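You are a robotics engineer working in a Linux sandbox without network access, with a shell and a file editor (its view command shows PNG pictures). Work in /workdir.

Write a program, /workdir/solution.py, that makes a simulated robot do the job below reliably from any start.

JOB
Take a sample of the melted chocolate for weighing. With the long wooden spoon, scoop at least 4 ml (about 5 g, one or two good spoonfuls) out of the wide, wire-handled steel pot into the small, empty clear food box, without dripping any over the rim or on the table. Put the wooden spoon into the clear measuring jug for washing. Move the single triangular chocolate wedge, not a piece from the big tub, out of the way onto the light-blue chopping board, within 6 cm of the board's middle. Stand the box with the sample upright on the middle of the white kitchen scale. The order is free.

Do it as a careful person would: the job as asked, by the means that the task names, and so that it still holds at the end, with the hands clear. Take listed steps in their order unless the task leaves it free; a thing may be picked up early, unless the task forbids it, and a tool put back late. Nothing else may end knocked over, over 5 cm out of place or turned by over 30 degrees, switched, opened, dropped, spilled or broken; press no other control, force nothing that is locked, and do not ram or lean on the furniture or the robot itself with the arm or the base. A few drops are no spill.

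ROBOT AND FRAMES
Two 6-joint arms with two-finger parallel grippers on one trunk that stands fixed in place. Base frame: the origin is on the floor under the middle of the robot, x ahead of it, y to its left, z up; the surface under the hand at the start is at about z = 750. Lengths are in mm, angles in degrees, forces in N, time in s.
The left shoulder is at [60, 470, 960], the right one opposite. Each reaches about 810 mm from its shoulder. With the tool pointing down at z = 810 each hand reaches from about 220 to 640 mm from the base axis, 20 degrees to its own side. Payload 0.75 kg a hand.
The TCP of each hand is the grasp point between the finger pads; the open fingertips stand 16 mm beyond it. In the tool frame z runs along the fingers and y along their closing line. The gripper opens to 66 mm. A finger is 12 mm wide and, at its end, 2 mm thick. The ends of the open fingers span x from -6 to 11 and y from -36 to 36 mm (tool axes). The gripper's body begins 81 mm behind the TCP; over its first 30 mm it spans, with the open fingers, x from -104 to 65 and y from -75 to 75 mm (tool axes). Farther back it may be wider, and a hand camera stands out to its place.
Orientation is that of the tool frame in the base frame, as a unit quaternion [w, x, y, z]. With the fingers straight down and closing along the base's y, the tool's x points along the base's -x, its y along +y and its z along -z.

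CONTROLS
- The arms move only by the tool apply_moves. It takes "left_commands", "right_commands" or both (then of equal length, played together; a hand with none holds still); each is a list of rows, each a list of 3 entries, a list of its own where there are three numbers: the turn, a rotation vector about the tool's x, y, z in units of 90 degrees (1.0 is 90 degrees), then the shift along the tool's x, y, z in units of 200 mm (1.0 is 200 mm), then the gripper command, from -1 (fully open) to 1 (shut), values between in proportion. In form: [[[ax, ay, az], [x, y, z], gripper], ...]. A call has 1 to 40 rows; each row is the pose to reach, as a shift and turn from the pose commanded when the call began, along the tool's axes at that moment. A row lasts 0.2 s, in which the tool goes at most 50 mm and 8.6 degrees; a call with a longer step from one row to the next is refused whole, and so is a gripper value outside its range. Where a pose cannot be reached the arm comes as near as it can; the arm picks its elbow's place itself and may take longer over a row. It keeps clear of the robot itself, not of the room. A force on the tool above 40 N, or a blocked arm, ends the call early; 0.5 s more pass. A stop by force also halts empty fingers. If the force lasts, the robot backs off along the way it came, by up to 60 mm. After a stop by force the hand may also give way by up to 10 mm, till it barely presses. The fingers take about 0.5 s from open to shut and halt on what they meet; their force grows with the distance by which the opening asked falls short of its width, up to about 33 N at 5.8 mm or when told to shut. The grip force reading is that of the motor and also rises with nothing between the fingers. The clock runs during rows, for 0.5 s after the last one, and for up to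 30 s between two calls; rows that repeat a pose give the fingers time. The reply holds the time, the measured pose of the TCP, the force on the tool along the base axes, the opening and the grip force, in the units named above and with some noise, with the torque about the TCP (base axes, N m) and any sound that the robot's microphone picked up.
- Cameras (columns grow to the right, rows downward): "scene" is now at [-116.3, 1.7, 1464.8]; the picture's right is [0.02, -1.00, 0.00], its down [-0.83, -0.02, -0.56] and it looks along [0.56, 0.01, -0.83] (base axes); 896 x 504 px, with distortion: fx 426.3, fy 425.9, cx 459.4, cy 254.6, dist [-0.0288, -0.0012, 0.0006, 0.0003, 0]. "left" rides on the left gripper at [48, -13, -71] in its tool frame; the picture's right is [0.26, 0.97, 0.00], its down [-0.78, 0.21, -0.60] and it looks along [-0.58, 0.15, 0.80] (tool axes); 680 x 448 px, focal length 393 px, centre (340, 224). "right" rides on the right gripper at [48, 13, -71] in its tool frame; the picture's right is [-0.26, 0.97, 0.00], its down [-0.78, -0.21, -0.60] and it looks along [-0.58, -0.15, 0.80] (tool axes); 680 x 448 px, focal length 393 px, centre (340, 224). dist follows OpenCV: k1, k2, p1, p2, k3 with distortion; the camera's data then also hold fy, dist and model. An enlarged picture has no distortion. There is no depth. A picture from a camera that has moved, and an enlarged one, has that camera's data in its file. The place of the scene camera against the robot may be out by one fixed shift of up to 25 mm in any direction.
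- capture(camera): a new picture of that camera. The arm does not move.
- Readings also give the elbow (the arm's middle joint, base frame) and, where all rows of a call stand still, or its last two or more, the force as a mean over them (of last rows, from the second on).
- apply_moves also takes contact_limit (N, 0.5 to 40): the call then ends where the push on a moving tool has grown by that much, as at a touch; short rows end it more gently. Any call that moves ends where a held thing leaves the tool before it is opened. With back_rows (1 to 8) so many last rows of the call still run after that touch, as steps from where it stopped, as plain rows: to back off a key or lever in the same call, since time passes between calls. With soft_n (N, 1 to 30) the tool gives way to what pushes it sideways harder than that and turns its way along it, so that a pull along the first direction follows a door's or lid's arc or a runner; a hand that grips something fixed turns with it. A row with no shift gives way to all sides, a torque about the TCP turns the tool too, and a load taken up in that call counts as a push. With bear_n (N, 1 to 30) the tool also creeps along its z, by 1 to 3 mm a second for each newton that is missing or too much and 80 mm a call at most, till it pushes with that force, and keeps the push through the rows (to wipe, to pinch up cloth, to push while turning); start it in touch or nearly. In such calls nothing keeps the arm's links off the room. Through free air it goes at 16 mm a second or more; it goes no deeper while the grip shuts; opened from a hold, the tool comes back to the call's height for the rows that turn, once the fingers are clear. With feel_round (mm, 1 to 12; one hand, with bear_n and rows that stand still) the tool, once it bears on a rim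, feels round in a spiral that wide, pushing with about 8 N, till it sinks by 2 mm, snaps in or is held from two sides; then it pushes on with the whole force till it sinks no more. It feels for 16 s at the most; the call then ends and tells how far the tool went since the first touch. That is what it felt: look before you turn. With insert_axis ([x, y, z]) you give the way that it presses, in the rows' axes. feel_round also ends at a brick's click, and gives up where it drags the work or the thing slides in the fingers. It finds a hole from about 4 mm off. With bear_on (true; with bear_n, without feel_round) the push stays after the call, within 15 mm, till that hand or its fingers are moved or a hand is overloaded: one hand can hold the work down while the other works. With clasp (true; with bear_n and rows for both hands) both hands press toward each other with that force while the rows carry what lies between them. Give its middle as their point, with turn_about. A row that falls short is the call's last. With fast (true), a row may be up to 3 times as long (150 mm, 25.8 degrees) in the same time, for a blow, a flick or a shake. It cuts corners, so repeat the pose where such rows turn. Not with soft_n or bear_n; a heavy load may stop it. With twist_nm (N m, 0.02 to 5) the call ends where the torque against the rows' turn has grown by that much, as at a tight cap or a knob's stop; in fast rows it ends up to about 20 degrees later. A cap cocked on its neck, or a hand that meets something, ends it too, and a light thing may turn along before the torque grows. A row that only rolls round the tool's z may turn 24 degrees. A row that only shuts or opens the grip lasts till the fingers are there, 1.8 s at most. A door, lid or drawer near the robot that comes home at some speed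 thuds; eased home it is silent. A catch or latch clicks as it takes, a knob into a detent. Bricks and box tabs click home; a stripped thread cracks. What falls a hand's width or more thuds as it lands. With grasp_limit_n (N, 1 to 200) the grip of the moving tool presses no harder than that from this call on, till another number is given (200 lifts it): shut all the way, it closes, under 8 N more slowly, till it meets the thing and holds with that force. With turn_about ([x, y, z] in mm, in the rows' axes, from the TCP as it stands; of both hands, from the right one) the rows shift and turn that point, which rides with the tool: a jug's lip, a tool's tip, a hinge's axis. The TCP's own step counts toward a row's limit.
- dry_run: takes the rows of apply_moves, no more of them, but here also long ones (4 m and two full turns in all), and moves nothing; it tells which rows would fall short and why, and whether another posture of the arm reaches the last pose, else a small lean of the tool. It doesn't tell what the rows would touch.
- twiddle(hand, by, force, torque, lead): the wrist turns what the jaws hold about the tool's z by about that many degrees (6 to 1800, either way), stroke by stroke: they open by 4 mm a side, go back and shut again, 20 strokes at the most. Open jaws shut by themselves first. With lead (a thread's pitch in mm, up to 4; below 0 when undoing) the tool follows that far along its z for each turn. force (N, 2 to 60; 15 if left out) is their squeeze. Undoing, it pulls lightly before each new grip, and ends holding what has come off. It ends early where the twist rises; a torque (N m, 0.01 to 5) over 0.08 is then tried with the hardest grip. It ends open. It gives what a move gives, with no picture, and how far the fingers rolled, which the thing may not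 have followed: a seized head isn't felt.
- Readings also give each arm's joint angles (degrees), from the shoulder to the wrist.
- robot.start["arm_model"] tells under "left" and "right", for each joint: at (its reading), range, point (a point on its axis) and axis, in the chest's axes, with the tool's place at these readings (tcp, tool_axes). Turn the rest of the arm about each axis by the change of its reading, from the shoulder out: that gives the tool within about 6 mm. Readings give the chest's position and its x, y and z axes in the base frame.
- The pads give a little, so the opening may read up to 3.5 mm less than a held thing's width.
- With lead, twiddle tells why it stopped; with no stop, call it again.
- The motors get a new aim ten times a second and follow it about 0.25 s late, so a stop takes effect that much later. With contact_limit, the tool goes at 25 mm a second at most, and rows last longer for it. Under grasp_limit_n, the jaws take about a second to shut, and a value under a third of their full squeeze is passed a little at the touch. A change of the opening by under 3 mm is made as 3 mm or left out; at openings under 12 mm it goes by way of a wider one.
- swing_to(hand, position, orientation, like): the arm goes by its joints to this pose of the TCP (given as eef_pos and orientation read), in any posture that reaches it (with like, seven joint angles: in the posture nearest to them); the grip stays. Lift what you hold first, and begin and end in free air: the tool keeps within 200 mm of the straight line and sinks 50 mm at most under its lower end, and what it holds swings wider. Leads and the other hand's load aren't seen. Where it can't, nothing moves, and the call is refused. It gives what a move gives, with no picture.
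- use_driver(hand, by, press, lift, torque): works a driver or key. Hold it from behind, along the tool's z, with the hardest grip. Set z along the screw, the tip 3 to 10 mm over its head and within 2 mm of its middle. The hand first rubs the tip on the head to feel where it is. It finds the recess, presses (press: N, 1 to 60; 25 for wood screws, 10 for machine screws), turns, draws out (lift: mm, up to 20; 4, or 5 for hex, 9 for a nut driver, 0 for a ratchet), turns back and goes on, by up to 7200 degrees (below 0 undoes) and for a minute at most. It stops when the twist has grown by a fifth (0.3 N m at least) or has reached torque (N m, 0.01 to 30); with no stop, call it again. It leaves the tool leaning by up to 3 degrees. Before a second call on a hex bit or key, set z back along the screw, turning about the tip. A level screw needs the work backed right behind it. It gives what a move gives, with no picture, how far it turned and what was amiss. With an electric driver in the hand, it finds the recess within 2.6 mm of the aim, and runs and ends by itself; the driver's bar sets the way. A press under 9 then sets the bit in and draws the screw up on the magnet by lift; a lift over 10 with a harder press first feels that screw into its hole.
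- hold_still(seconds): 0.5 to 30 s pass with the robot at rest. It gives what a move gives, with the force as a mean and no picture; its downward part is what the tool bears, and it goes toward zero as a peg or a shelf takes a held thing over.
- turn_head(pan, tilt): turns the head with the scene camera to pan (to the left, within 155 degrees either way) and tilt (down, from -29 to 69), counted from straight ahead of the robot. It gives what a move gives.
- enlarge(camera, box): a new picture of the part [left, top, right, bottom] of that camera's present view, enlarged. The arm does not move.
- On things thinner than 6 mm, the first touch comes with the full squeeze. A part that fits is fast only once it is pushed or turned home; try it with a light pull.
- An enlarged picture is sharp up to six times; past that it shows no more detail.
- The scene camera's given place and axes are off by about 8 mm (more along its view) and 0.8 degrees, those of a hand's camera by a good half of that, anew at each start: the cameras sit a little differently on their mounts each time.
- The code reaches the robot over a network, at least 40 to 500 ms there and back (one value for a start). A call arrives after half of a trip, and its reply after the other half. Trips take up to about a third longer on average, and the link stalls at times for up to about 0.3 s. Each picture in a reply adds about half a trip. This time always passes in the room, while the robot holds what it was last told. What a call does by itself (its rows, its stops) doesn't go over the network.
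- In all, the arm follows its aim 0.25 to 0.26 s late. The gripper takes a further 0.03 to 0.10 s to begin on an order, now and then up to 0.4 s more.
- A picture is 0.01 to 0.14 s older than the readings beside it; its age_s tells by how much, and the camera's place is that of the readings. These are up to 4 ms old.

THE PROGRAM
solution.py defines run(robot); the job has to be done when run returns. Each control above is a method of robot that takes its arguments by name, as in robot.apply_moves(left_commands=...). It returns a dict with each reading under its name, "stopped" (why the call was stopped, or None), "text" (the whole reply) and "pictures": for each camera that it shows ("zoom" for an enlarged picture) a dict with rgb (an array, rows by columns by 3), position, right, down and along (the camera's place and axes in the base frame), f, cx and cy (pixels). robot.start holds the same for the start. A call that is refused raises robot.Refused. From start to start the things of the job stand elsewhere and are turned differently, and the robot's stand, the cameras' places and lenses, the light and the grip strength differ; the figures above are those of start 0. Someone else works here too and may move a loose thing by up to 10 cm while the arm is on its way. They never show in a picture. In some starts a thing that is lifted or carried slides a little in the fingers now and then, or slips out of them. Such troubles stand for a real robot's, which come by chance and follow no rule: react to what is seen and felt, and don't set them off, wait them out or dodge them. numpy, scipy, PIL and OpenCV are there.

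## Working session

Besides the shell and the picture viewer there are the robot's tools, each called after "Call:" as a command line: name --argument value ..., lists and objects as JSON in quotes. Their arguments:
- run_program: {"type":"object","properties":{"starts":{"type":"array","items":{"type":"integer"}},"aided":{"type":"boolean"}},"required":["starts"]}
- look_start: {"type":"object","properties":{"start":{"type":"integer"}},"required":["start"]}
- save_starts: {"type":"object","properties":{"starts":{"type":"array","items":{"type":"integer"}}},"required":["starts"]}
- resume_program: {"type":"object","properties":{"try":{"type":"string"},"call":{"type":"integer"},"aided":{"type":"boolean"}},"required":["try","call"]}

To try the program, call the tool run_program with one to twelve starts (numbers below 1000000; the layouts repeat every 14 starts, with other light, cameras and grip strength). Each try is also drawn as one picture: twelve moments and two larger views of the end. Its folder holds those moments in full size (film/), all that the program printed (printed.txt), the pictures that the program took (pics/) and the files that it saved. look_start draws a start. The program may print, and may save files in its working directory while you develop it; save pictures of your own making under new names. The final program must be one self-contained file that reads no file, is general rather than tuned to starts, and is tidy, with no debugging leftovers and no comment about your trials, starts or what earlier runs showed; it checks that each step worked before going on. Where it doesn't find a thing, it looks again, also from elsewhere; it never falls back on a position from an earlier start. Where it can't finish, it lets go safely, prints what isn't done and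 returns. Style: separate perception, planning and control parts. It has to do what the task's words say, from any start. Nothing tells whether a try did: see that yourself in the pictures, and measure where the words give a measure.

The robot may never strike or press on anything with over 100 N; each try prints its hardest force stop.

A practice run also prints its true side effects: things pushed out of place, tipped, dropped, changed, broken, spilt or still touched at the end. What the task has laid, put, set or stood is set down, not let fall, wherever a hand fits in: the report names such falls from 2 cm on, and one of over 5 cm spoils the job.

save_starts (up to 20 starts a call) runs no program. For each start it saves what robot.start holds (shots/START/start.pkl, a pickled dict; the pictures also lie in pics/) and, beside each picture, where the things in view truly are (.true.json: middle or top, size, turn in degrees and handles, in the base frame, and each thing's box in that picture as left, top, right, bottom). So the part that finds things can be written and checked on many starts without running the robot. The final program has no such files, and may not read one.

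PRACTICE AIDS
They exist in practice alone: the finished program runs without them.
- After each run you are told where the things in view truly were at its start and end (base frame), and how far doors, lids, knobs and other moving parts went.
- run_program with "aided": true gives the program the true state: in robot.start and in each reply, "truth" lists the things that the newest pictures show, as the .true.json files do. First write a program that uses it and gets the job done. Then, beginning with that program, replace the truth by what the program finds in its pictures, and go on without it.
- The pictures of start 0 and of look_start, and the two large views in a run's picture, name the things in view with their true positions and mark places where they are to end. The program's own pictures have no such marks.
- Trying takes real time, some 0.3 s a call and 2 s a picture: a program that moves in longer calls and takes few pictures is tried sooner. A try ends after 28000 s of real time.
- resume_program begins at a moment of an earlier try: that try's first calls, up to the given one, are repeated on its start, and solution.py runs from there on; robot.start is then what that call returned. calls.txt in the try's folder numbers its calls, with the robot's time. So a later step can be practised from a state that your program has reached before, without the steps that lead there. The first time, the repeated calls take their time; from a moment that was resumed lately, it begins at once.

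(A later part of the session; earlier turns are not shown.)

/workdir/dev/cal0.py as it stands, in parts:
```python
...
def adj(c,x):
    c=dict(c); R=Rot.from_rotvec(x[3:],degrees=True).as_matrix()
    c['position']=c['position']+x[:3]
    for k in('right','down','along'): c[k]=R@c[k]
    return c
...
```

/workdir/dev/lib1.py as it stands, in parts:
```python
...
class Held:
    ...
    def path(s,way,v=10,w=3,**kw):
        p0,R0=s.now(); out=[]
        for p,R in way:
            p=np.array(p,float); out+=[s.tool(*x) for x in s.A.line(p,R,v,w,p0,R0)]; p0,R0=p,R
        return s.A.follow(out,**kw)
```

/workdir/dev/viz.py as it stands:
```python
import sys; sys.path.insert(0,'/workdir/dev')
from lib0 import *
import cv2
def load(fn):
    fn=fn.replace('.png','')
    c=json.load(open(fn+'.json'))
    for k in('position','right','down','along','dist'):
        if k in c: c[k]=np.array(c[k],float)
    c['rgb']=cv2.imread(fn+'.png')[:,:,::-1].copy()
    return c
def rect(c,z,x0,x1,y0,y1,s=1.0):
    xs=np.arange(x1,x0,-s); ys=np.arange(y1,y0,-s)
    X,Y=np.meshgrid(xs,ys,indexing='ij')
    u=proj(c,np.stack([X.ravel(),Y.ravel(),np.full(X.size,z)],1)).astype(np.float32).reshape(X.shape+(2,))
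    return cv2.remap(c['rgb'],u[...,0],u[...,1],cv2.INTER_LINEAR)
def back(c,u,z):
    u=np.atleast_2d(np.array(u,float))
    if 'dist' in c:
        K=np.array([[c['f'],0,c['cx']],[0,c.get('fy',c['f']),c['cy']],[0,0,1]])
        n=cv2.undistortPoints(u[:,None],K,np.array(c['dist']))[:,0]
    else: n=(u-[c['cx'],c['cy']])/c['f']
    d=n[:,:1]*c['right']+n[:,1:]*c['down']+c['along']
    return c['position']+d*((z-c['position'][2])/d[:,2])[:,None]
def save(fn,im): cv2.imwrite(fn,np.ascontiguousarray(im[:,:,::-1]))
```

Call:
run_program --starts '[0,2,3,9]' --aided true

```text
start 0: the program ran to its end; ended at 106 s after 77 calls; force stops 0; side effects: wooden spoon is still touched; picture: runs/011_start0/film.png
truly, at the start (base frame, mm): wooden spoon middle [370.0, -230.0, 758.0], turned 0.0 degrees; melting pot middle [399.0, -84.0, 784.0], turned -91.0 degrees; food box middle [350.0, 72.0, 780.0], turned 175.0 degrees; measuring jug middle [366.0, -355.0, 822.0], turned 0.0 degrees; chocolate wedge middle [381.0, 243.0, 779.0], turned -90.0 degrees; chopping board top [607.0, 163.0, 758.0], turned -93.0 degrees; kitchen scale pan top [378.0, 250.0, 768.0], turned -90.0 degrees; kitchen scale tare button middle [274.0, 195.0, 769.0], slid to -0.0 (shut 0.0, open 2.0); kitchen scale middle [360.0, 250.0, 759.0], turned -90.0 degrees
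truly, at the end (base frame, mm): wooden spoon middle [275.0, -5.0, 866.0], turned 44.0 degrees; melting pot middle [399.0, -84.0, 784.0], turned -91.0 degrees; food box middle [350.0, 72.0, 780.0], turned 175.0 degrees; measuring jug middle [366.0, -355.0, 822.0], turned 0.0 degrees; chocolate wedge middle [381.0, 243.0, 779.0], turned -90.0 degrees; chopping board top [607.0, 163.0, 758.0], turned -93.0 degrees; kitchen scale pan top [378.0, 250.0, 768.0], turned -90.0 degrees; kitchen scale tare button middle [274.0, 195.0, 769.0], slid to -0.0 (shut 0.0, open 2.0); kitchen scale middle [360.0, 250.0, 759.0], turned -90.0 degrees; chopping board middle [608.0, 175.0, 754.0], turned -93.0 degrees; gas knob middle [669.0, 143.0, 798.0], turned to 0.0 degrees (shut 0.0, open 170.0)
truly, parts that move: kitchen scale tare button slides from 0 (shut) to 2 (open) mm: -0 at the start, -0 to -0 on the way, -0 at the end; gas knob turns from 0 (shut) to 170 (open) degrees: 0 at the start, 0 to 0 on the way, 0 at the end
.0 pitch 19.9 true 17.5 18 [835.0, 945.0] w 10.8
 right t 77.5 des [ 345.7 -183.4  939. ] err [ 0.   1.3 -0.7] rot [ 0.   0.1 -0. ] F [-10.8, -11.8, -3.2] w 10.8 32.7 q [45.3 19.4 87.8 -0.1 83.4 -0.1] bias [-0.4  0.4 -1.   0.3  0.8 -0.4] []
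pot30 dc [11.2  4.5 -5.6] dyaw -2.0 pitch 30.0 true 29.1 28 [822.0, 979.0] w 10.8
 right t 79.4 des [ 334.7 -194.4  918.1] err [ 0.3 -1.3 -4.1] rot [-0.8  0.2  0.3] F [11.7, 11.8, -2.8] w 10.8 32.9 q [ 45.3  12.1 103.   -0.7  66.2  -0.2] bias [-0.4  0.7 -1.   0.3  0.8 -0.4] []
pot20 dc [10.5  4.8 -2.7] dyaw -1.1 pitch 20.7 true 18.6 19 [828.0, 941.0] w 10.8
 right t 81.4 des [ 327.7 -201.4  895. ] err [-0.1 -1.5 -0.5] rot [-0.3  0.1 -0.4] F [10.4, 9.8, -3.5] w 10.8 33.3 q [ 45.2   6.4 115.8  -0.5  48.7   0.4] bias [-0.4  0.7 -0.9  0.3  0.9 -0.4] []
pot10 dc [9.8 4.3 0.7] dyaw -0.6 pitch 10.3 true 7.7 9 [847.0, 906.0] w 10.8
 right t 83.3 des [ 324.9 -204.2  870.7] err [-1.1 -1.1  0.9] rot [0.1 0.3 0.2] F [10.4, 10.0, -4.9] w 10.8 32.8 q [ 45.    3.9 126.7   0.3  30.1  -0.7] bias [-0.4  0.5 -0.9  0.3  1.  -0.4] []
pot0 dc [9.2 4.6 3.2] dyaw -1.2 pitch 0.1 true -1.9 5 [849.0, 881.0] w 10.8
 right t 85.1 des [ 325.7 -203.4  853.1] err [-1.1  1.2  2.6] rot [ 0.2 -0.2  0.6] F [0.0, 0.7, 7.2] w 10.8 33.0 q [ 45.4   4.3 133.5  -0.3  14.5  -0.3] bias [-0.4  0.3 -0.8  0.8  1.1 -1. ] []
pot-8 dc [7.1 4.6 5.9] dyaw -0.6 pitch -8.3 true -10.6 11 [822.0, 896.0] w 10.8
 right t 88.8 des [238.9 -47.6 880.7] err [ 0.2  1.7 -0.2] rot [ 0.5 -0.1 -0.2] F [-3.6, -13.0, 0.2] w 10.8 33.0 q [ 70.8  17.1 105.3 -13.1  40.4  34.3] bias [-0.3  0.4 -0.8  0.7  0.8 -0.8] []
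box dc [5.6 7.3 2.9] dyaw -0.8 pitch -0.4 true -1.9 4 [859.0, 889.0] w 10.8
 right t 93.5 des [246.4 -32.9 966.2] err [2.4 2.1 0.4] rot [ 0.3 -0.8  0.5] F [-4.9, -24.7, -3.9] w 10.8 32.5 q [ 78.4  42.2  51.3 -30.7 109.6  10.8] bias [-0.3  0.4 -0.9  0.3  0.6 -0.9] []
roll dc [10.   8.7 -3. ] dyaw -1.3 pitch 29.2 true 29.1 53 [837.0, 1022.0] w 10.8
 right t 97.5 des [242.  -29.5 965. ] err [ 1.   1.4 -2.6] rot [-0.2 -0.   0.7] F [-0.4, 2.1, 3.5] w 10.8 32.7 q [ 87.8  46.8  62.5 -62.  110.1   2.2] bias [-0.3  0.5 -0.8  0.2  0.2 -0.9] []
roll dc [ 8.2 13.7 -0.5] dyaw -0.6 pitch 30.1 true 30.2 87 [837.0, 1024.0] w 10.8
 right t 105.2 des [238.9 -47.6 880.7] err [-0.2 -3.  -3.8] rot [-0.9  0.1 -0.4] F [4.5, 16.0, -4.6] w 10.8 33.1 q [ 70.7  17.3 105.5 -13.2  41.3  34.4] bias [-0.3  0.6 -0.7  0.1  0.4 -0.7] []
box dc [ 6.   7.3 -0.6] dyaw -0.6 pitch 0.7 true 1.9 6 [851.0, 880.0] w 10.8

start 2: the program ran to its end; ended at 93 s after 77 calls; force stops 0; side effects: wooden spoon is still touched; picture: runs/011_start2/film.png
truly, at the start (base frame, mm): wooden spoon middle [370.0, -180.0, 758.0], turned 0.0 degrees; melting pot middle [479.0, -50.0, 784.0], turned 90.0 degrees; food box middle [306.0, 94.0, 780.0], turned 2.0 degrees; measuring jug middle [425.0, -280.0, 822.0], turned 0.0 degrees; chocolate wedge middle [381.0, 293.0, 779.0], turned -90.0 degrees; chopping board top [607.0, 213.0, 758.0], turned -93.0 degrees; kitchen scale pan top [378.0, 300.0, 768.0], turned -90.0 degrees; kitchen scale tare button middle [274.0, 245.0, 769.0], slid to -0.0 (shut 0.0, open 2.0); kitchen scale middle [360.0, 300.0, 759.0], turned -90.0 degrees
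truly, at the end (base frame, mm): wooden spoon middle [234.0, -15.0, 865.0], turned 46.0 degrees; melting pot middle [479.0, -50.0, 784.0], turned 90.0 degrees; food box middle [306.0, 94.0, 780.0], turned 2.0 degrees; measuring jug middle [425.0, -280.0, 822.0], turned 0.0 degrees; chocolate wedge middle [381.0, 293.0, 779.0], turned -90.0 degrees; chopping board top [607.0, 213.0, 758.0], turned -93.0 degrees; kitchen scale pan top [378.0, 300.0, 768.0], turned -90.0 degrees; kitchen scale tare button middle [274.0, 245.0, 769.0], slid to -0.0 (shut 0.0, open 2.0); kitchen scale middle [360.0, 300.0, 759.0], turned -90.0 degrees; chopping board middle [608.0, 225.0, 754.0], turned -93.0 degrees; gas knob middle [669.0, 193.0, 798.0], turned to 0.0 degrees (shut 0.0, open 170.0); cartridge lever middle [669.0, 137.0, 784.0], slid to 34.0 (shut 0.0, open 34.0)
truly, parts that move: kitchen scale tare button slides from 0 (shut) to 2 (open) mm: -0 at the start, -0 to -0 on the way, -0 at the end; gas knob turns from 0 (shut) to 170 (open) degrees: 0 at the start, 0 to 0 on the way, 0 at the end; cartridge lever slides from 0 (shut) to 34 (open) mm: 34 at the start, 34 to 34 on the way, 34 at the end
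1.6 21 [836.0, 958.0] w 10.4
 right t 67.7 des [ 357.7 -153.5  939. ] err [-0.7 -2.   0.3] rot [ 0.  -0.2  0. ] F [-11.8, -12.2, -3.3] w 10.4 32.2 q [45.4 24.1 80.2  2.8 85.9 -8.9] bias [-0.2  0.7 -0.7 -0.3  0.2  0.1] []
pot30 dc [  2.8 -16.8   7.4] dyaw 5.0 pitch 29.8 true 32.4 31 [831.0, 998.0] w 10.4
 right t 69.2 des [ 346.7 -164.4  918.3] err [-2.8  1.3 -4. ] rot [-0.4  0.9 -0.1] F [12.9, 12.4, -2.2] w 10.4 32.6 q [45.7 17.1 95.6  3.4 68.5 -9.5] bias [-0.2  1.  -0.8 -0.3  0.4  0.2] []
pot20 dc [  2.7 -17.6   5.2] dyaw 3.9 pitch 20.9 true 21.6 21 [830.0, 955.0] w 10.4
 right t 70.9 des [ 339.7 -171.5  895.4] err [-1.1  0.1  0.3] rot [-0.   0.4  0.3] F [10.9, 12.2, -2.6] w 10.4 32.1 q [ 45.5  11.1 109.1   3.9  50.5 -11.2] bias [-0.2  1.  -0.9 -0.3  0.6 -0.1] []
pot10 dc [  4.3 -17.3   1.8] dyaw 2.7 pitch 10.3 true 11.6 11 [843.0, 916.0] w 10.4
 right t 72.5 des [ 336.8 -174.3  871.2] err [-1.7  0.2  1. ] rot [ 0.1  0.2 -0.3] F [10.9, 10.7, -5.7] w 10.4 31.7 q [ 45.8   8.4 120.4   5.   31.5 -12.2] bias [-0.2  0.8 -0.8 -0.3  0.7  0.2] []
pot0 dc [  5.5 -18.2  -1. ] dyaw 2.3 pitch 0.0 true 1.0 1 [851.0, 871.0] w 10.4
 right t 73.8 des [ 337.5 -173.6  853.7] err [0.4 0.6 1.1] rot [ 0.3 -0.2 -0. ] F [0.3, 1.3, 6.8] w 10.4 32.1 q [ 45.7   8.9 127.3   9.2  15.9 -17.2] bias [-0.2  0.8 -0.8 -0.1  0.6  0.1] []
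pot-8 dc [  7.1 -18.   -2.6] dyaw 2.1 pitch -8.3 true -7.7 8 [821.0, 876.0] w 10.4
 right t 77.4 des [200.8 -30.3 881.2] err [-0.6  0.2  2. ] rot [0.3 0.3 0.4] F [-2.3, -13.7, -0.6] w 10.4 31.7 q [ 75.3  16.7 105.5 -10.8  39.6  27.7] bias [-0.2  0.6 -0.7  0.3  0.5 -0.4] []
box dc [  8.9 -22.5  -0.1] dyaw 1.6 pitch 0.0 true 1.9 3 [859.0, 886.0] w 10.4
 right t 81.7 des [208.6 -12.4 970.3] err [0.3 2.1 0.3] rot [ 0.1 -0.3  0.5] F [-2.9, -28.0, -4.8] w 10.4 31.8 q [ 81.9  45.7  42.9 -27.  114.9   4. ] bias [-0.1  0.8 -1.   0.   0.5 -0.6] []
roll dc [  6.4 -19.1  11.4] dyaw 3.6 pitch 29.7 true 35.9 51 [842.0, 1047.0] w 10.4
 right t 85.3 des [201.8  -4.9 971.1] err [ 1.9  1.9 -2.7] rot [-0.4  0.5  0.5] F [-0.1, 4.6, 3.7] w 10.4 31.7 q [ 91.3  52.7  48.  -59.9 117.1 -11.8] bias [-0.2  1.  -1.2  0.   0.3 -1. ] []
roll dc [  6.4 -16.5  13. ] dyaw -0.5 pitch 30.6 true 38.3 83 [834.0, 1053.0] w 10.4
 right t 92.3 des [200.8 -30.3 881.2] err [-0.6 -4.6 -4.2] rot [-0.6  0.6 -1.1] F [3.1, 16.4, -4.3] w 10.4 32.1 q [ 75.3  17.1 106.  -11.4  39.9  29.5] bias [-0.3  1.  -0.9  0.1  0.4 -0.6] []
box dc [  8.9 -22.9  -1.1] dyaw 2.1 pitch 0.9 true 3.8 4 [850.0, 881.0] w 10.4

start 3: the program ran to its end; ended at 97 s after 77 calls; force stops 0; side effects: wooden spoon is still touched; picture: runs/011_start3/film.png
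truly, at the start (base frame, mm): wooden spoon middle [370.0, -230.0, 758.0], turned 0.0 degrees; melting pot middle [432.0, -100.0, 784.0], turned -86.0 degrees; food box middle [335.0, 86.0, 780.0], turned -173.0 degrees; measuring jug middle [455.0, -349.0, 822.0], turned 0.0 degrees; chocolate wedge middle [381.0, 243.0, 779.0], turned -90.0 degrees; chopping board top [607.0, 163.0, 758.0], turned -93.0 degrees; kitchen scale pan top [378.0, 250.0, 768.0], turned -90.0 degrees; kitchen scale tare button middle [274.0, 195.0, 769.0], slid to -0.0 (shut 0.0, open 2.0); kitchen scale middle [360.0, 250.0, 759.0], turned -90.0 degrees
truly, at the end (base frame, mm): wooden spoon middle [249.0, 12.0, 859.0], turned 43.0 degrees; melting pot middle [432.0, -100.0, 784.0], turned -86.0 degrees; food box middle [335.0, 86.0, 780.0], turned -173.0 degrees; measuring jug middle [455.0, -349.0, 822.0], turned 0.0 degrees; chocolate wedge middle [381.0, 243.0, 779.0], turned -90.0 degrees; chopping board top [607.0, 163.0, 758.0], turned -93.0 degrees; kitchen scale pan top [378.0, 250.0, 768.0], turned -90.0 degrees; kitchen scale tare button middle [274.0, 195.0, 769.0], slid to -0.0 (shut 0.0, open 2.0); kitchen scale middle [360.0, 250.0, 759.0], turned -90.0 degrees; chopping board middle [608.0, 175.0, 754.0], turned -93.0 degrees; gas knob middle [669.0, 143.0, 798.0], turned to 0.0 degrees (shut 0.0, open 170.0)
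truly, parts that move: kitchen scale tare button slides from 0 (shut) to 2 (open) mm: -0 at the start, -0 to -0 on the way, -0 at the end; gas knob turns from 0 (shut) to 170 (open) degrees: 0 at the start, 0 to 0 on the way, 0 at the end
ch 20.2 true 24.8 26 [812.0, 957.0] w 10.6
 right t 71.2 des [ 369.4 -190.3  939.5] err [-1.   1.6 -0.1] rot [0.  0.4 0.3] F [-10.5, -12.3, -4.1] w 10.6 33.6 q [43.3 21.3 84.6 -1.8 84.4  2.2] bias [-0.2  0.4 -0.6  0.   0.5 -0.1] []
pot30 dc [-0.3  1.9 -7. ] dyaw -3.5 pitch 30.2 true 34.7 36 [805.0, 993.0] w 10.6
 right t 72.8 des [ 358.4 -201.3  918.2] err [ 0.4 -1.5 -2.1] rot [-0.2  0.4 -0. ] F [11.7, 12.7, -1.5] w 10.6 33.0 q [ 42.6  13.6 100.4  -1.7  66.5   2.4] bias [-0.2  0.6 -0.6  0.   0.5 -0.1] []
pot20 dc [-0.6  3.6 -5.9] dyaw -3.0 pitch 20.4 true 24.8 26 [811.0, 956.0] w 10.6
 right t 74.7 des [ 351.4 -208.3  894.7] err [-0.  -0.8  0.1] rot [-0.  -0.1  0.2] F [11.1, 10.8, -2.4] w 10.6 33.3 q [ 42.6   8.  113.6  -1.8  48.3   2.7] bias [-0.2  0.5 -0.5  0.   0.5 -0.1] []
pot10 dc [-1.   6.  -6.2] dyaw -2.1 pitch 9.9 true 14.6 17 [824.0, 918.0] w 10.6
 right t 76.5 des [ 348.7 -211.   870. ] err [-0.8 -1.   1.4] rot [ 0.3  0.1 -0.4] F [9.0, 10.4, -4.9] w 10.6 33.0 q [ 42.2   5.7 124.5  -1.2  29.7   2.9] bias [-0.2  0.3 -0.4  0.   0.5 -0.1] []
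pot0 dc [-1.4  8.6 -4.5] dyaw -1.6 pitch -0.1 true 3.8 9 [836.0, 879.0] w 10.6
 right t 78.0 des [ 349.6 -210.1  852.1] err [ 0.4 -0.3  0.6] rot [-0.1 -0.1  0. ] F [1.9, 1.7, 7.0] w 10.6 32.8 q [ 42.1   6.7 131.1  -1.9  14.3   3.2] bias [-0.2  0.3 -0.4  0.   0.6 -0.1] []
pot-8 dc [-2.8 10.2 -3.9] dyaw -1.1 pitch -8.0 true -3.8 9 [826.0, 868.0] w 10.6
 right t 82.0 des [214.8 -27.6 880. ] err [ 0.  -0.6 -0.4] rot [ 0.2  0.3 -0.2] F [-2.6, -14.7, 0.3] w 10.6 33.5 q [ 75.4  19.2 102.3 -16.4  43.2  45.5] bias [-0.3  0.2 -0.3  0.2  0.4 -0.2] []
box dc [-3.1 10.6 -2.5] dyaw -1.8 pitch 0.1 true 4.8 8 [848.0, 889.0] w 10.6
 right t 86.3 des [221.9 -17.5 960.9] err [ 1.5  1.1 -1.9] rot [0.  0.2 0.5] F [-2.6, -27.6, -4.1] w 10.6 32.9 q [ 81.5  45.5  47.  -30.7 112.3  16.7] bias [-0.4  0.3 -0.3  0.2  0.2 -0.5] []
roll dc [ 1.5  2.9 -1.1] dyaw -5.6 pitch 30.1 true 31.3 57 [834.0, 1024.0] w 10.6
 right t 89.9 des [221.1 -19.8 956.9] err [-0.2  0.9 -2.1] rot [-0.3  0.2  0.5] F [0.8, 3.6, 4.1] w 10.6 32.9 q [ 90.4  49.2  60.1 -62.1 111.9   7.2] bias [-0.3  0.3 -0.2  0.2 -0.  -0.6] []
roll dc [1.4 5.3 3.3] dyaw -4.5 pitch 30.3 true 28.0 90 [846.0, 1023.0] w 10.6
 right t 97.0 des [214.8 -27.6 880. ] err [-0.3 -1.7 -2.2] rot [-0.4  0.1 -0.4] F [3.1, 16.9, -4.0] w 10.6 32.4 q [ 75.6  19.4 102.2 -16.9  43.7  46.1] bias [-0.3  0.4 -0.1  0.1  0.1 -0.3] []
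box dc [-5.   9.  -9.5] dyaw -1.6 pitch 0.4 true 11.6 13 [821.0, 897.0] w 10.6

start 9: the program ran to its end; ended at 136 s after 77 calls; force stops 0; side effects: wooden spoon is still touched; picture: runs/011_start9/film.png
truly, at the start (base frame, mm): wooden spoon middle [420.0, -180.0, 758.0], turned 0.0 degrees; melting pot middle [469.0, -63.0, 784.0], turned -90.0 degrees; food box middle [335.0, 82.0, 780.0], turned 2.0 degrees; measuring jug middle [475.0, -280.0, 822.0], turned 0.0 degrees; chocolate wedge middle [431.0, 293.0, 779.0], turned -90.0 degrees; chopping board top [657.0, 213.0, 758.0], turned -93.0 degrees; kitchen scale pan top [428.0, 300.0, 768.0], turned -90.0 degrees; kitchen scale tare button middle [324.0, 245.0, 769.0], slid to -0.0 (shut 0.0, open 2.0); kitchen scale middle [410.0, 300.0, 759.0], turned -90.0 degrees
truly, at the end (base frame, mm): wooden spoon middle [262.0, -6.0, 857.0], turned 45.0 degrees; melting pot middle [469.0, -63.0, 784.0], turned -90.0 degrees; food box middle [335.0, 82.0, 780.0], turned 2.0 degrees; measuring jug middle [475.0, -280.0, 822.0], turned 0.0 degrees; chocolate wedge middle [431.0, 293.0, 779.0], turned -90.0 degrees; chopping board top [657.0, 213.0, 758.0], turned -93.0 degrees; kitchen scale tare button middle [324.0, 245.0, 769.0], slid to -0.0 (shut 0.0, open 2.0); kitchen scale middle [410.0, 300.0, 759.0], turned -90.0 degrees; chopping board middle [658.0, 225.0, 754.0], turned -93.0 degrees
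truly, parts that move: kitchen scale tare button slides from 0 (shut) to 2 (open) mm: -0 at the start, -0 to -0 on the way, -0 at the end
.0] w 10.8
 right t 100.2 des [ 422.8 -170.8  939.5] err [-0.   2.4 -0. ] rot [0.  0.1 0.2] F [-14.5, -12.6, -3.8] w 10.8 26.4 q [ 39.7  32.5  66.2   0.1  91.8 -10.5] bias [-0.4  1.1 -1.6 -0.2  0.7  0. ] []
pot30 dc [  6.4  -7.3 -14.2] dyaw 2.8 pitch 30.0 true 40.8 41 [788.0, 996.0] w 10.8
 right t 103.1 des [ 411.8 -181.9  918.4] err [-3.2 -0.3 -5. ] rot [-0.4  0.7  0.5] F [13.8, 12.0, -1.5] w 10.8 27.6 q [ 39.   23.3  86.    1.2  72.  -11.9] bias [-0.3  1.3 -1.4 -0.1  0.7 -0.2] []
pot20 dc [  9.5  -6.1 -12.8] dyaw 1.4 pitch 20.8 true 31.3 31 [789.0, 959.0] w 10.8
 right t 106.0 des [ 404.8 -188.9  895.1] err [-1.7 -1.  -1.9] rot [ 0.1  0.5 -0.1] F [12.3, 10.6, -2.9] w 10.8 27.2 q [ 38.1  17.1 100.5   3.2  53.3 -13.7] bias [-0.4  1.3 -1.2  0.1  0.6 -0.3] []
pot10 dc [ 12.6  -5.1 -11.1] dyaw 0.0 pitch 10.2 true 21.6 21 [803.0, 925.0] w 10.8
 right t 108.7 des [ 402.  -191.7  870.5] err [-1.  -0.9  0.1] rot [ 0.   0.1 -0.3] F [11.6, 10.1, -5.0] w 10.8 26.8 q [ 37.5  14.2 112.    6.2  34.6 -17. ] bias [-0.4  1.2 -1.   0.1  0.6 -0.2] []
pot0 dc [15.8 -6.  -9.1] dyaw -0.7 pitch 0.1 true 11.6 11 [815.0, 889.0] w 10.8
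 right t 111.1 des [ 402.8 -190.9  852.7] err [ 0.4 -0.1  3.6] rot [-0. -0.  0.] F [1.4, 1.8, 5.7] w 10.8 27.3 q [ 37.   14.  118.8  13.7  20.5 -25.1] bias [-0.4  1.  -1.1 -0.1  0.9 -0. ] []
pot-8 dc [19.2 -7.3 -7.9] dyaw -1.0 pitch -8.0 true 3.8 5 [830.0, 863.0] w 10.8
 right t 116.0 des [231.  -46.7 880.5] err [ 1.2 -0.4  1.7] rot [ 0.5 -0.5  0.8] F [-3.8, -13.2, -0.5] w 10.8 27.6 q [ 71.2  15.9 107.  -12.2  38.8  28.4] bias [-0.5  0.7 -0.8 -0.2  0.5 -0.4] []
box dc [  8.4  -2.  -10.3] dyaw 0.2 pitch -0.7 true 11.6 12 [825.0, 901.0] w 10.8
 right t 121.2 des [239.4 -27.5 973.1] err [ 0.   2.4 -1.1] rot [0.2 0.3 0.7] F [-4.2, -25.0, -3.9] w 10.8 27.3 q [ 78.8  43.   48.2 -28.9 111.7   5.3] bias [-0.5  0.9 -1.1 -0.1  0.4 -0.7] []
roll dc [10.2 -7.5 -6.9] dyaw -6.9 pitch 30.1 true 40.8 59 [809.0, 1038.0] w 10.8
 right t 125.7 des [231.7 -17.9 975.5] err [ 1.1  0.8 -2.6] rot [-0.2  0.7  0.7] F [0.1, 2.3, 5.2] w 10.8 26.8 q [ 88.6  48.2  56.5 -61.2 112.6  -6. ] bias [-0.5  0.8 -0.9  0.  -0.  -0.9] []
roll dc [15.4 -2.6  0.8] dyaw -12.9 pitch 30.6 true 35.9 90 [827.0, 1037.0] w 10.8
 right t 135.0 des [231.  -46.7 880.5] err [-0.5 -3.7 -2.9] rot [-0.7  0.4 -0.4] F [4.4, 15.3, -4.8] w 10.8 27.3 q [ 71.2  16.5 106.8 -11.8  40.1  29.3] bias [-0.6  0.9 -0.7  0.1  0.2 -0.8] []
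box dc [  8.2  -2.  -11.3] dyaw 0.4 pitch 0.8 true 13.6 13 [815.0, 898.0] w 10.8
```

```bash
cd /workdir; for s in 0 3 9; do echo == $s; grep ' dc ' runs/011_start$s/printed.txt | cut -c1-90; done; python3 - <<'EOF'
import sys; sys.path.insert(0,'/workdir/dev')
from viz import *
D=pickle.load(open('runs/011_start9/data.pkl','rb'))
rows=[]
for d in D:
    if 'zoom' in d['pics'] and len(rows)<4:
        rows.append(np.hstack([cv2.resize(d['pics']['zoom']['rgb'],(640,360)),cv2.resize(d['pics']['left']['rgb'],(546,360)),cv2.resize(d['pics']['right']['rgb'],(546,360))]))
save('pics/a.png',np.vstack(rows[1:]))
EOF
```

```text
== 0
table dc [0. 0. 0.] dyaw -0.0 pitch 0.0 true 0.0 1 [749.0, 766.0] w 10.8
lift dc [ 6.  -1.2  2. ] dyaw -0.3 pitch 0.1 true -1.0 3 [919.0, 946.0] w 10.8
high dc [10.3  4.5  3.1] dyaw -1.5 pitch -0.2 true -2.9 5 [914.0, 947.0] w 10.8
pot0 dc [8.5 4.6 2.8] dyaw -0.9 pitch 0.4 true -1.0 5 [849.0, 879.0] w 10.8
pot10 dc [9.8 5.1 0.8] dyaw -1.0 pitch 10.1 true 7.7 9 [849.0, 907.0] w 10.8
pot20 dc [10.9  4.6 -2. ] dyaw -1.8 pitch 20.0 true 17.5 18 [835.0, 944.0] w 10.8
pot30 dc [10.9  4.4 -5.3] dyaw -1.4 pitch 30.0 true 28.0 28 [821.0, 977.0] w 10.8
pot20 dc [10.5  3.7 -2.9] dyaw -1.7 pitch 20.8 true 18.6 19 [829.0, 941.0] w 10.8
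pot10 dc [9.5 5.  0.5] dyaw -0.9 pitch 9.9 true 7.7 9 [849.0, 907.0] w 10.8
pot0 dc [8.5 5.2 3.4] dyaw -0.9 pitch 0.2 true -1.9 5 [851.0, 882.0] w 10.8
pot-8 dc [7.8 4.4 5.7] dyaw -0.3 pitch -7.9 true -9.6 11 [822.0, 895.0] w 10.8
box dc [5.2 8.2 3.2] dyaw -0.1 pitch -0.4 true -1.9 4 [857.0, 889.0] w 10.8
roll dc [  8.4   2.3 -10.9] dyaw -2.9 pitch 30.4 true 30.2 43 [828.0, 1009.0] w 10.8
roll dc [  2.   -0.7 -20.4] dyaw -4.1 pitch 31.1 true 34.7 75 [807.0, 1011.0] w 10.8
box dc [5.4 6.9 2. ] dyaw -0.6 pitch 0.8 true -1.0 4 [858.0, 884.0] w 10.8
pot0 dc [8.7 4.4 3.8] dyaw -0.9 pitch -0.1 true -1.9 5 [848.0, 880.0] w 10.8
pot10 dc [10.7  5.   0.2] dyaw -1.1 pitch 9.8 true 7.7 9 [851.0, 910.0] w 10.8
pot20 dc [10.3  5.2 -2.4] dyaw -1.0 pitch 19.9 true 17.5 18 [835.0, 945.0] w 10.8
pot30 dc [11.2  4.5 -5.6] dyaw -2.0 pitch 30.0 true 29.1 28 [822.0, 979.0] w 10.8
pot20 dc [10.5  4.8 -2.7] dyaw -1.1 pitch 20.7 true 18.6 19 [828.0, 941.0] w 10.8
pot10 dc [9.8 4.3 0.7] dyaw -0.6 pitch 10.3 true 7.7 9 [847.0, 906.0] w 10.8
pot0 dc [9.2 4.6 3.2] dyaw -1.2 pitch 0.1 true -1.9 5 [849.0, 881.0] w 10.8
pot-8 dc [7.1 4.6 5.9] dyaw -0.6 pitch -8.3 true -10.6 11 [822.0, 896.0] w 10.8
box dc [5.6 7.3 2.9] dyaw -0.8 pitch -0.4 true -1.9 4 [859.0, 889.0] w 10.8
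roll dc [10.   8.7 -3. ] dyaw -1.3 pitch 29.2 true 29.1 53 [837.0, 1022.0] w 10.8
roll dc [ 8.2 13.7 -0.5] dyaw -0.6 pitch 30.1 true 30.2 87 [837.0, 1024.0] w 10.8
box dc [ 6.   7.3 -0.6] dyaw -0.6 pitch 0.7 true 1.9 6 [851.0, 880.0] w 10.8
== 3
table dc [-0.6 13.   0. ] dyaw 0.0 pitch 0.0 true 0.0 5 [748.0, 768.0] w 10.6
lift dc [4.1 7.4 2.2] dyaw -1.5 pitch 0.1 true 0.0 6 [918.0, 945.0] w 10.6
high dc [0.7 8.4 0.8] dyaw -1.0 pitch -0.4 true 0.0 7 [916.0, 943.0] w 10.6
pot0 dc [-1.6  9.6 -0.1] dyaw -1.1 pitch 0.2 true 0.0 7 [848.0, 873.0] w 10.6
pot10 dc [0.8 8.2 0.2] dyaw -1.7 pitch 9.9 true 9.6 13 [842.0, 912.0] w 10.6
pot20 dc [ 1.7  6.  -1.5] dyaw -2.1 pitch 20.0 true 19.6 21 [831.0, 951.0] w 10.6
pot30 dc [ 2.2  5.3 -2.3] dyaw -2.8 pitch 30.1 true 30.2 31 [821.0, 988.0] w 10.6
pot20 dc [ 1.5  5.8 -1.3] dyaw -2.5 pitch 20.5 true 19.6 22 [827.0, 950.0] w 10.6
pot10 dc [ 1.   7.9 -0.9] dyaw -1.8 pitch 10.1 true 10.6 12 [842.0, 913.0] w 10.6
pot0 dc [-0.4  9.4  0.6] dyaw -0.7 pitch 0.2 true 0.0 7 [850.0, 874.0] w 10.6
pot-8 dc [-1.8 10.8  1.5] dyaw -1.1 pitch -8.1 true -8.7 11 [819.0, 887.0] w 10.6
box dc [-3.  11.3  3.9] dyaw -1.8 pitch -0.2 true -1.0 6 [861.0, 889.0] w 10.6
roll dc [-0.7  5.3 -3.7] dyaw -2.4 pitch 30.2 true 32.4 42 [833.0, 1020.0] w 10.6
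roll dc [-6.2  4.4 -7.2] dyaw -0.0 pitch 30.8 true 35.9 74 [819.0, 1027.0] w 10.6
box dc [-3.9 10.5 -2. ] dyaw -1.0 pitch 0.2 true 4.8 8 [849.0, 889.0] w 10.6
pot0 dc [-0.5  8.3 -4.7] dyaw -1.2 pitch 0.4 true 4.8 9 [832.0, 878.0] w 10.6
pot10 dc [-0.7  6.  -5.5] dyaw -2.4 pitch 9.9 true 14.6 17 [825.0, 919.0] w 10.6
pot20 dc [ 0.2  4.  -6. ] dyaw -3.2 pitch 20.2 true 24.8 26 [812.0, 957.0] w 10.6
pot30 dc [-0.3  1.9 -7. ] dyaw -3.5 pitch 30.2 true 34.7 36 [805.0, 993.0] w 10.6
pot20 dc [-0.6  3.6 -5.9] dyaw -3.0 pitch 20.4 true 24.8 26 [811.0, 956.0] w 10.6
pot10 dc [-1.   6.  -6.2] dyaw -2.1 pitch 9.9 true 14.6 17 [824.0, 918.0] w 10.6
pot0 dc [-1.4  8.6 -4.5] dyaw -1.6 pitch -0.1 true 3.8 9 [836.0, 879.0] w 10.6
pot-8 dc [-2.8 10.2 -3.9] dyaw -1.1 pitch -8.0 true -3.8 9 [826.0, 868.0] w 10.6
box dc [-3.1 10.6 -2.5] dyaw -1.8 pitch 0.1 true 4.8 8 [848.0, 889.0] w 10.6
roll dc [ 1.5  2.9 -1.1] dyaw -5.6 pitch 30.1 true 31.3 57 [834.0, 1024.0] w 10.6
roll dc [1.4 5.3 3.3] dyaw -4.5 pitch 30.3 true 28.0 90 [846.0, 1023.0] w 10.6
box dc [-5.   9.  -9.5] dyaw -1.6 pitch 0.4 true 11.6 13 [821.0, 897.0] w 10.6
== 9
table dc [ -0.6 -13.    0. ] dyaw 0.0 pitch 0.0 true 1.0 1 [749.0, 767.0] w 10.8
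lift dc [  1.5 -12.1   2.3] dyaw 1.2 pitch 0.5 true 1.0 1 [921.0, 938.0] w 10.8
high dc [16.2 -4.1  7.1] dyaw -0.6 pitch 0.1 true -2.9 5 [916.0, 952.0] w 10.8
pot0 dc [17.6 -5.3  6.1] dyaw -1.1 pitch 0.1 true -2.9 5 [850.0, 886.0] w 10.8
pot10 dc [15.9 -2.3  4.9] dyaw 0.2 pitch 9.8 true 6.7 7 [857.0, 908.0] w 10.8
pot20 dc [14.5 -0.9  1.2] dyaw 1.0 pitch 19.7 true 17.5 17 [843.0, 944.0] w 10.8
pot30 dc [13.9 -0.6 -1.2] dyaw 1.9 pitch 30.2 true 28.0 27 [829.0, 979.0] w 10.8
pot20 dc [14.4 -0.9  1.2] dyaw 0.9 pitch 21.1 true 17.5 18 [835.0, 941.0] w 10.8
pot10 dc [16.7 -2.7  4.1] dyaw 0.3 pitch 10.2 true 7.7 7 [854.0, 906.0] w 10.8
pot0 dc [17.5 -5.8  3.3] dyaw -1.1 pitch 0.1 true 1.0 4 [855.0, 875.0] w 10.8
pot-8 dc [19.6 -8.7  4.7] dyaw -1.9 pitch -8.3 true -7.7 9 [827.0, 887.0] w 10.8
box dc [10.6 -1.1  1.7] dyaw -0.2 pitch -0.7 true 1.0 2 [865.0, 887.0] w 10.8
roll dc [  5.7  -0.6 -10.4] dyaw 4.6 pitch 30.2 true 33.6 49 [823.0, 1019.0] w 10.8
roll dc [ -2.6   3.4 -17.7] dyaw 9.4 pitch 31.1 true 33.6 82 [815.0, 1012.0] w 10.8
box dc [ 9.5 -2.2 -7.7] dyaw 0.7 pitch 0.4 true 10.6 10 [830.0, 898.0] w 10.8
pot0 dc [16.6 -5.8 -8.9] dyaw -0.1 pitch 0.1 true 10.6 11 [814.0, 888.0] w 10.8
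pot10 dc [ 12.5  -5.7 -11.2] dyaw 0.1 pitch 9.9 true 21.6 21 [804.0, 926.0] w 10.8
pot20 dc [  9.1  -5.8 -12.1] dyaw 1.0 pitch 20.1 true 31.3 31 [797.0, 964.0] w 10.8
pot30 dc [  6.4  -7.3 -14.2] dyaw 2.8 pitch 30.0 true 40.8 41 [788.0, 996.0] w 10.8
pot20 dc [  9.5  -6.1 -12.8] dyaw 1.4 pitch 20.8 true 31.3 31 [789.0, 959.0] w 10.8
pot10 dc [ 12.6  -5.1 -11.1] dyaw 0.0 pitch 10.2 true 21.6 21 [803.0, 925.0] w 10.8
pot0 dc [15.8 -6.  -9.1] dyaw -0.7 pitch 0.1 true 11.6 11 [815.0, 889.0] w 10.8
pot-8 dc [19.2 -7.3 -7.9] dyaw -1.0 pitch -8.0 true 3.8 5 [830.0, 863.0] w 10.8
box dc [  8.4  -2.  -10.3] dyaw 0.2 pitch -0.7 true 11.6 12 [825.0, 901.0] w 10.8
roll dc [10.2 -7.5 -6.9] dyaw -6.9 pitch 30.1 true 40.8 59 [809.0, 1038.0] w 10.8
roll dc [15.4 -2.6  0.8] dyaw -12.9 pitch 30.6 true 35.9 90 [827.0, 1037.0] w 10.8
box dc [  8.2  -2.  -11.3] dyaw 0.4 pitch 0.8 true 13.6 13 [815.0, 898.0] w 10.8
```

View /workdir/pics/a.png

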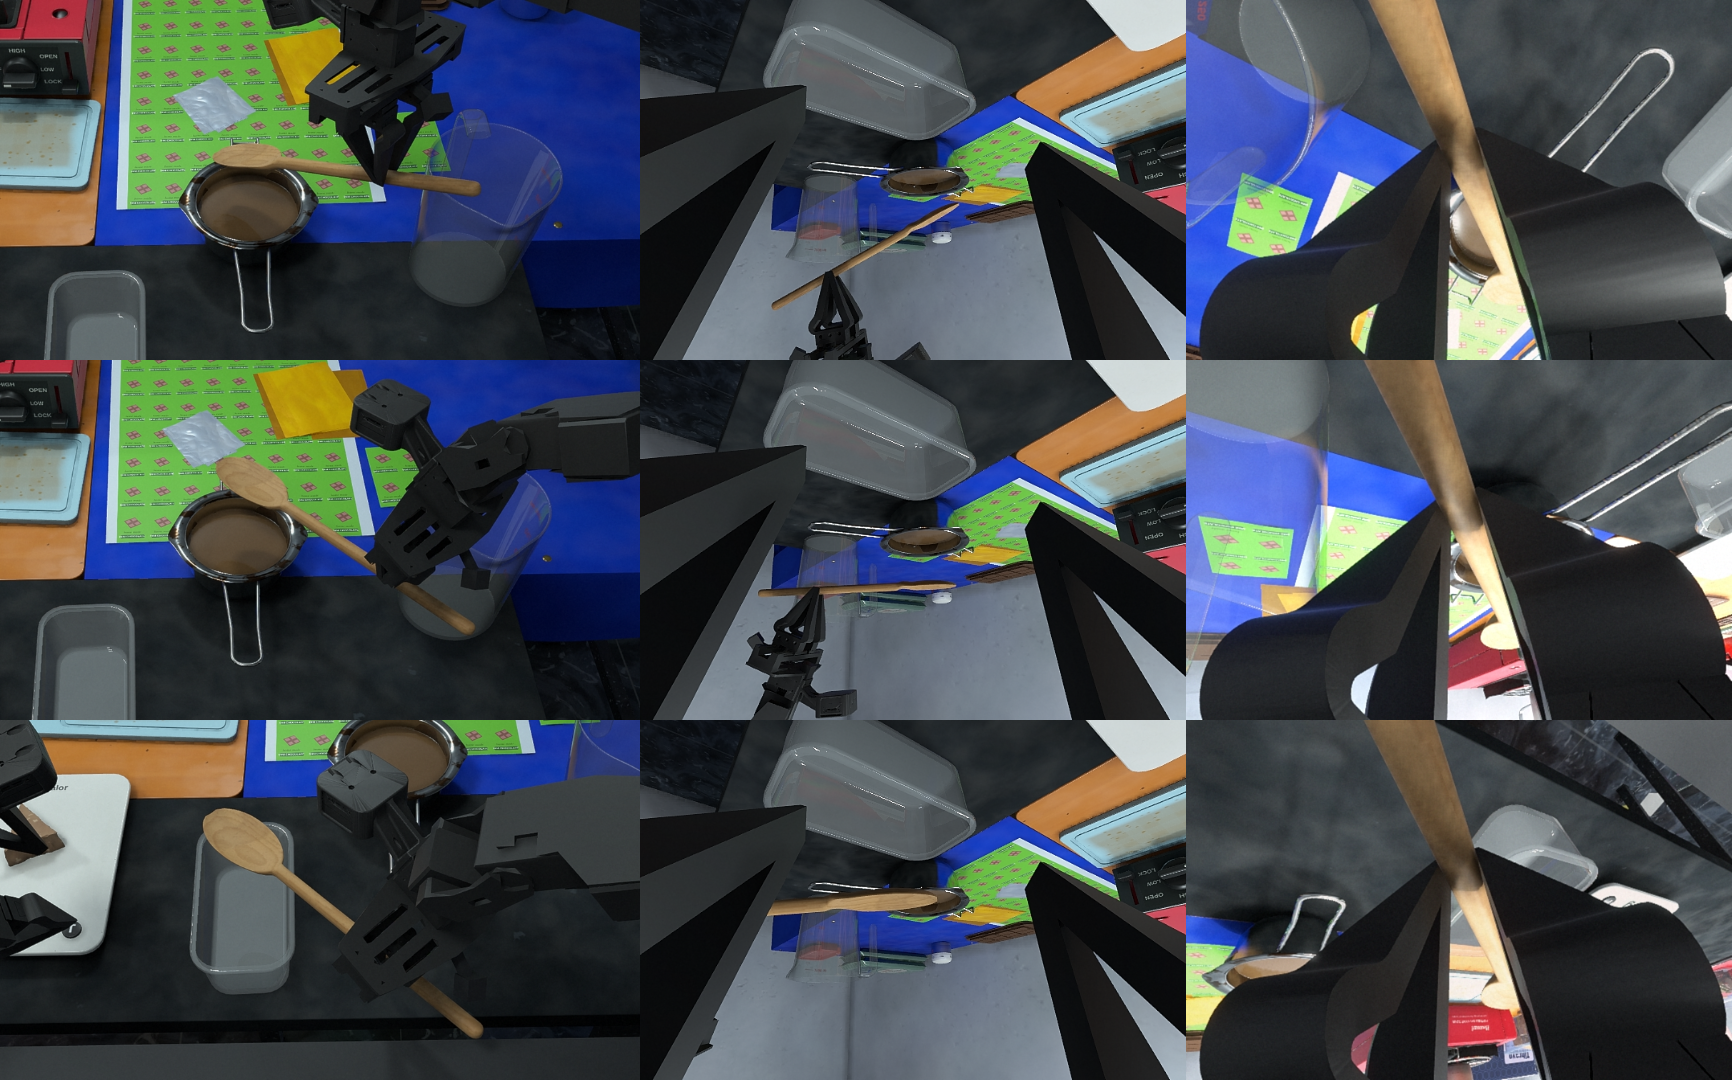

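```bash
cd /workdir; python3 - <<'EOF'
import sys; sys.path.insert(0,'/workdir/dev')
from cal0 import *
def grid(im,x1,y1,s,step=20):
    im=im.copy()
    for x in range(int(x1//step*step),int(x1-im.shape[0]*s),-step):
        r=int(round((x1-x)/s)); im[r,::3]=(255,0,255); cv2.putText(im,str(x),(0,r-1),0,0.35,(255,255,0),1)
    for y in range(int(y1//step*step),int(y1-im.shape[1]*s),-step):
        r=int(round((y1-y)/s)); im[::3,r]=(255,0,255); cv2.putText(im,str(y),(r+1,10),0,0.35,(255,255,0),1)
    return im
Z={k:adj(load('runs/004_start0/pics/'+k+'_zoom'),X) for k in('006','007','008','009','010')}
def g(c,z,x0,x1,y0,y1,s,gain=1.0): return grid(np.clip(rect(c,z,x0,x1,y0,y1,s)*gain,0,255).astype(np.uint8),x1,y1,s)
a=[g(Z['008'],810,240,460,10,140,0.4,1.5),g(Z['008'],751,240,460,10,140,0.4,1.5),g(Z['009'],894,250,470,-430,-280,0.4,1.7),g(Z['009'],752,250,470,-430,-280,0.4,1.7),g(Z['010'],791,330,440,200,290,0.2)]
b=[np.rot90(g(Z['006'],z,200,540,-270,-190,0.2),-1) for z in(757,)]
top=np.hstack(a); W=top.shape[1]
b=[np.pad(x,((0,0),(0,W-x.shape[1]),(0,0))) for x in b]
save('pics/a.png',np.vstack([top]+b))
D=pickle.load(open('runs/011_start9/data.pkl','rb'))
d=[d for d in D if 'left' in d['pics']]
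im=np.vstack([cv2.resize(d[0]['pics']['left']['rgb'][150:400,90:430],None,fx=4,fy=4,interpolation=cv2.INTER_CUBIC)[::-1,::-1]])
save('pics/b.png',im)
EOF
```

```text
(no output)
```

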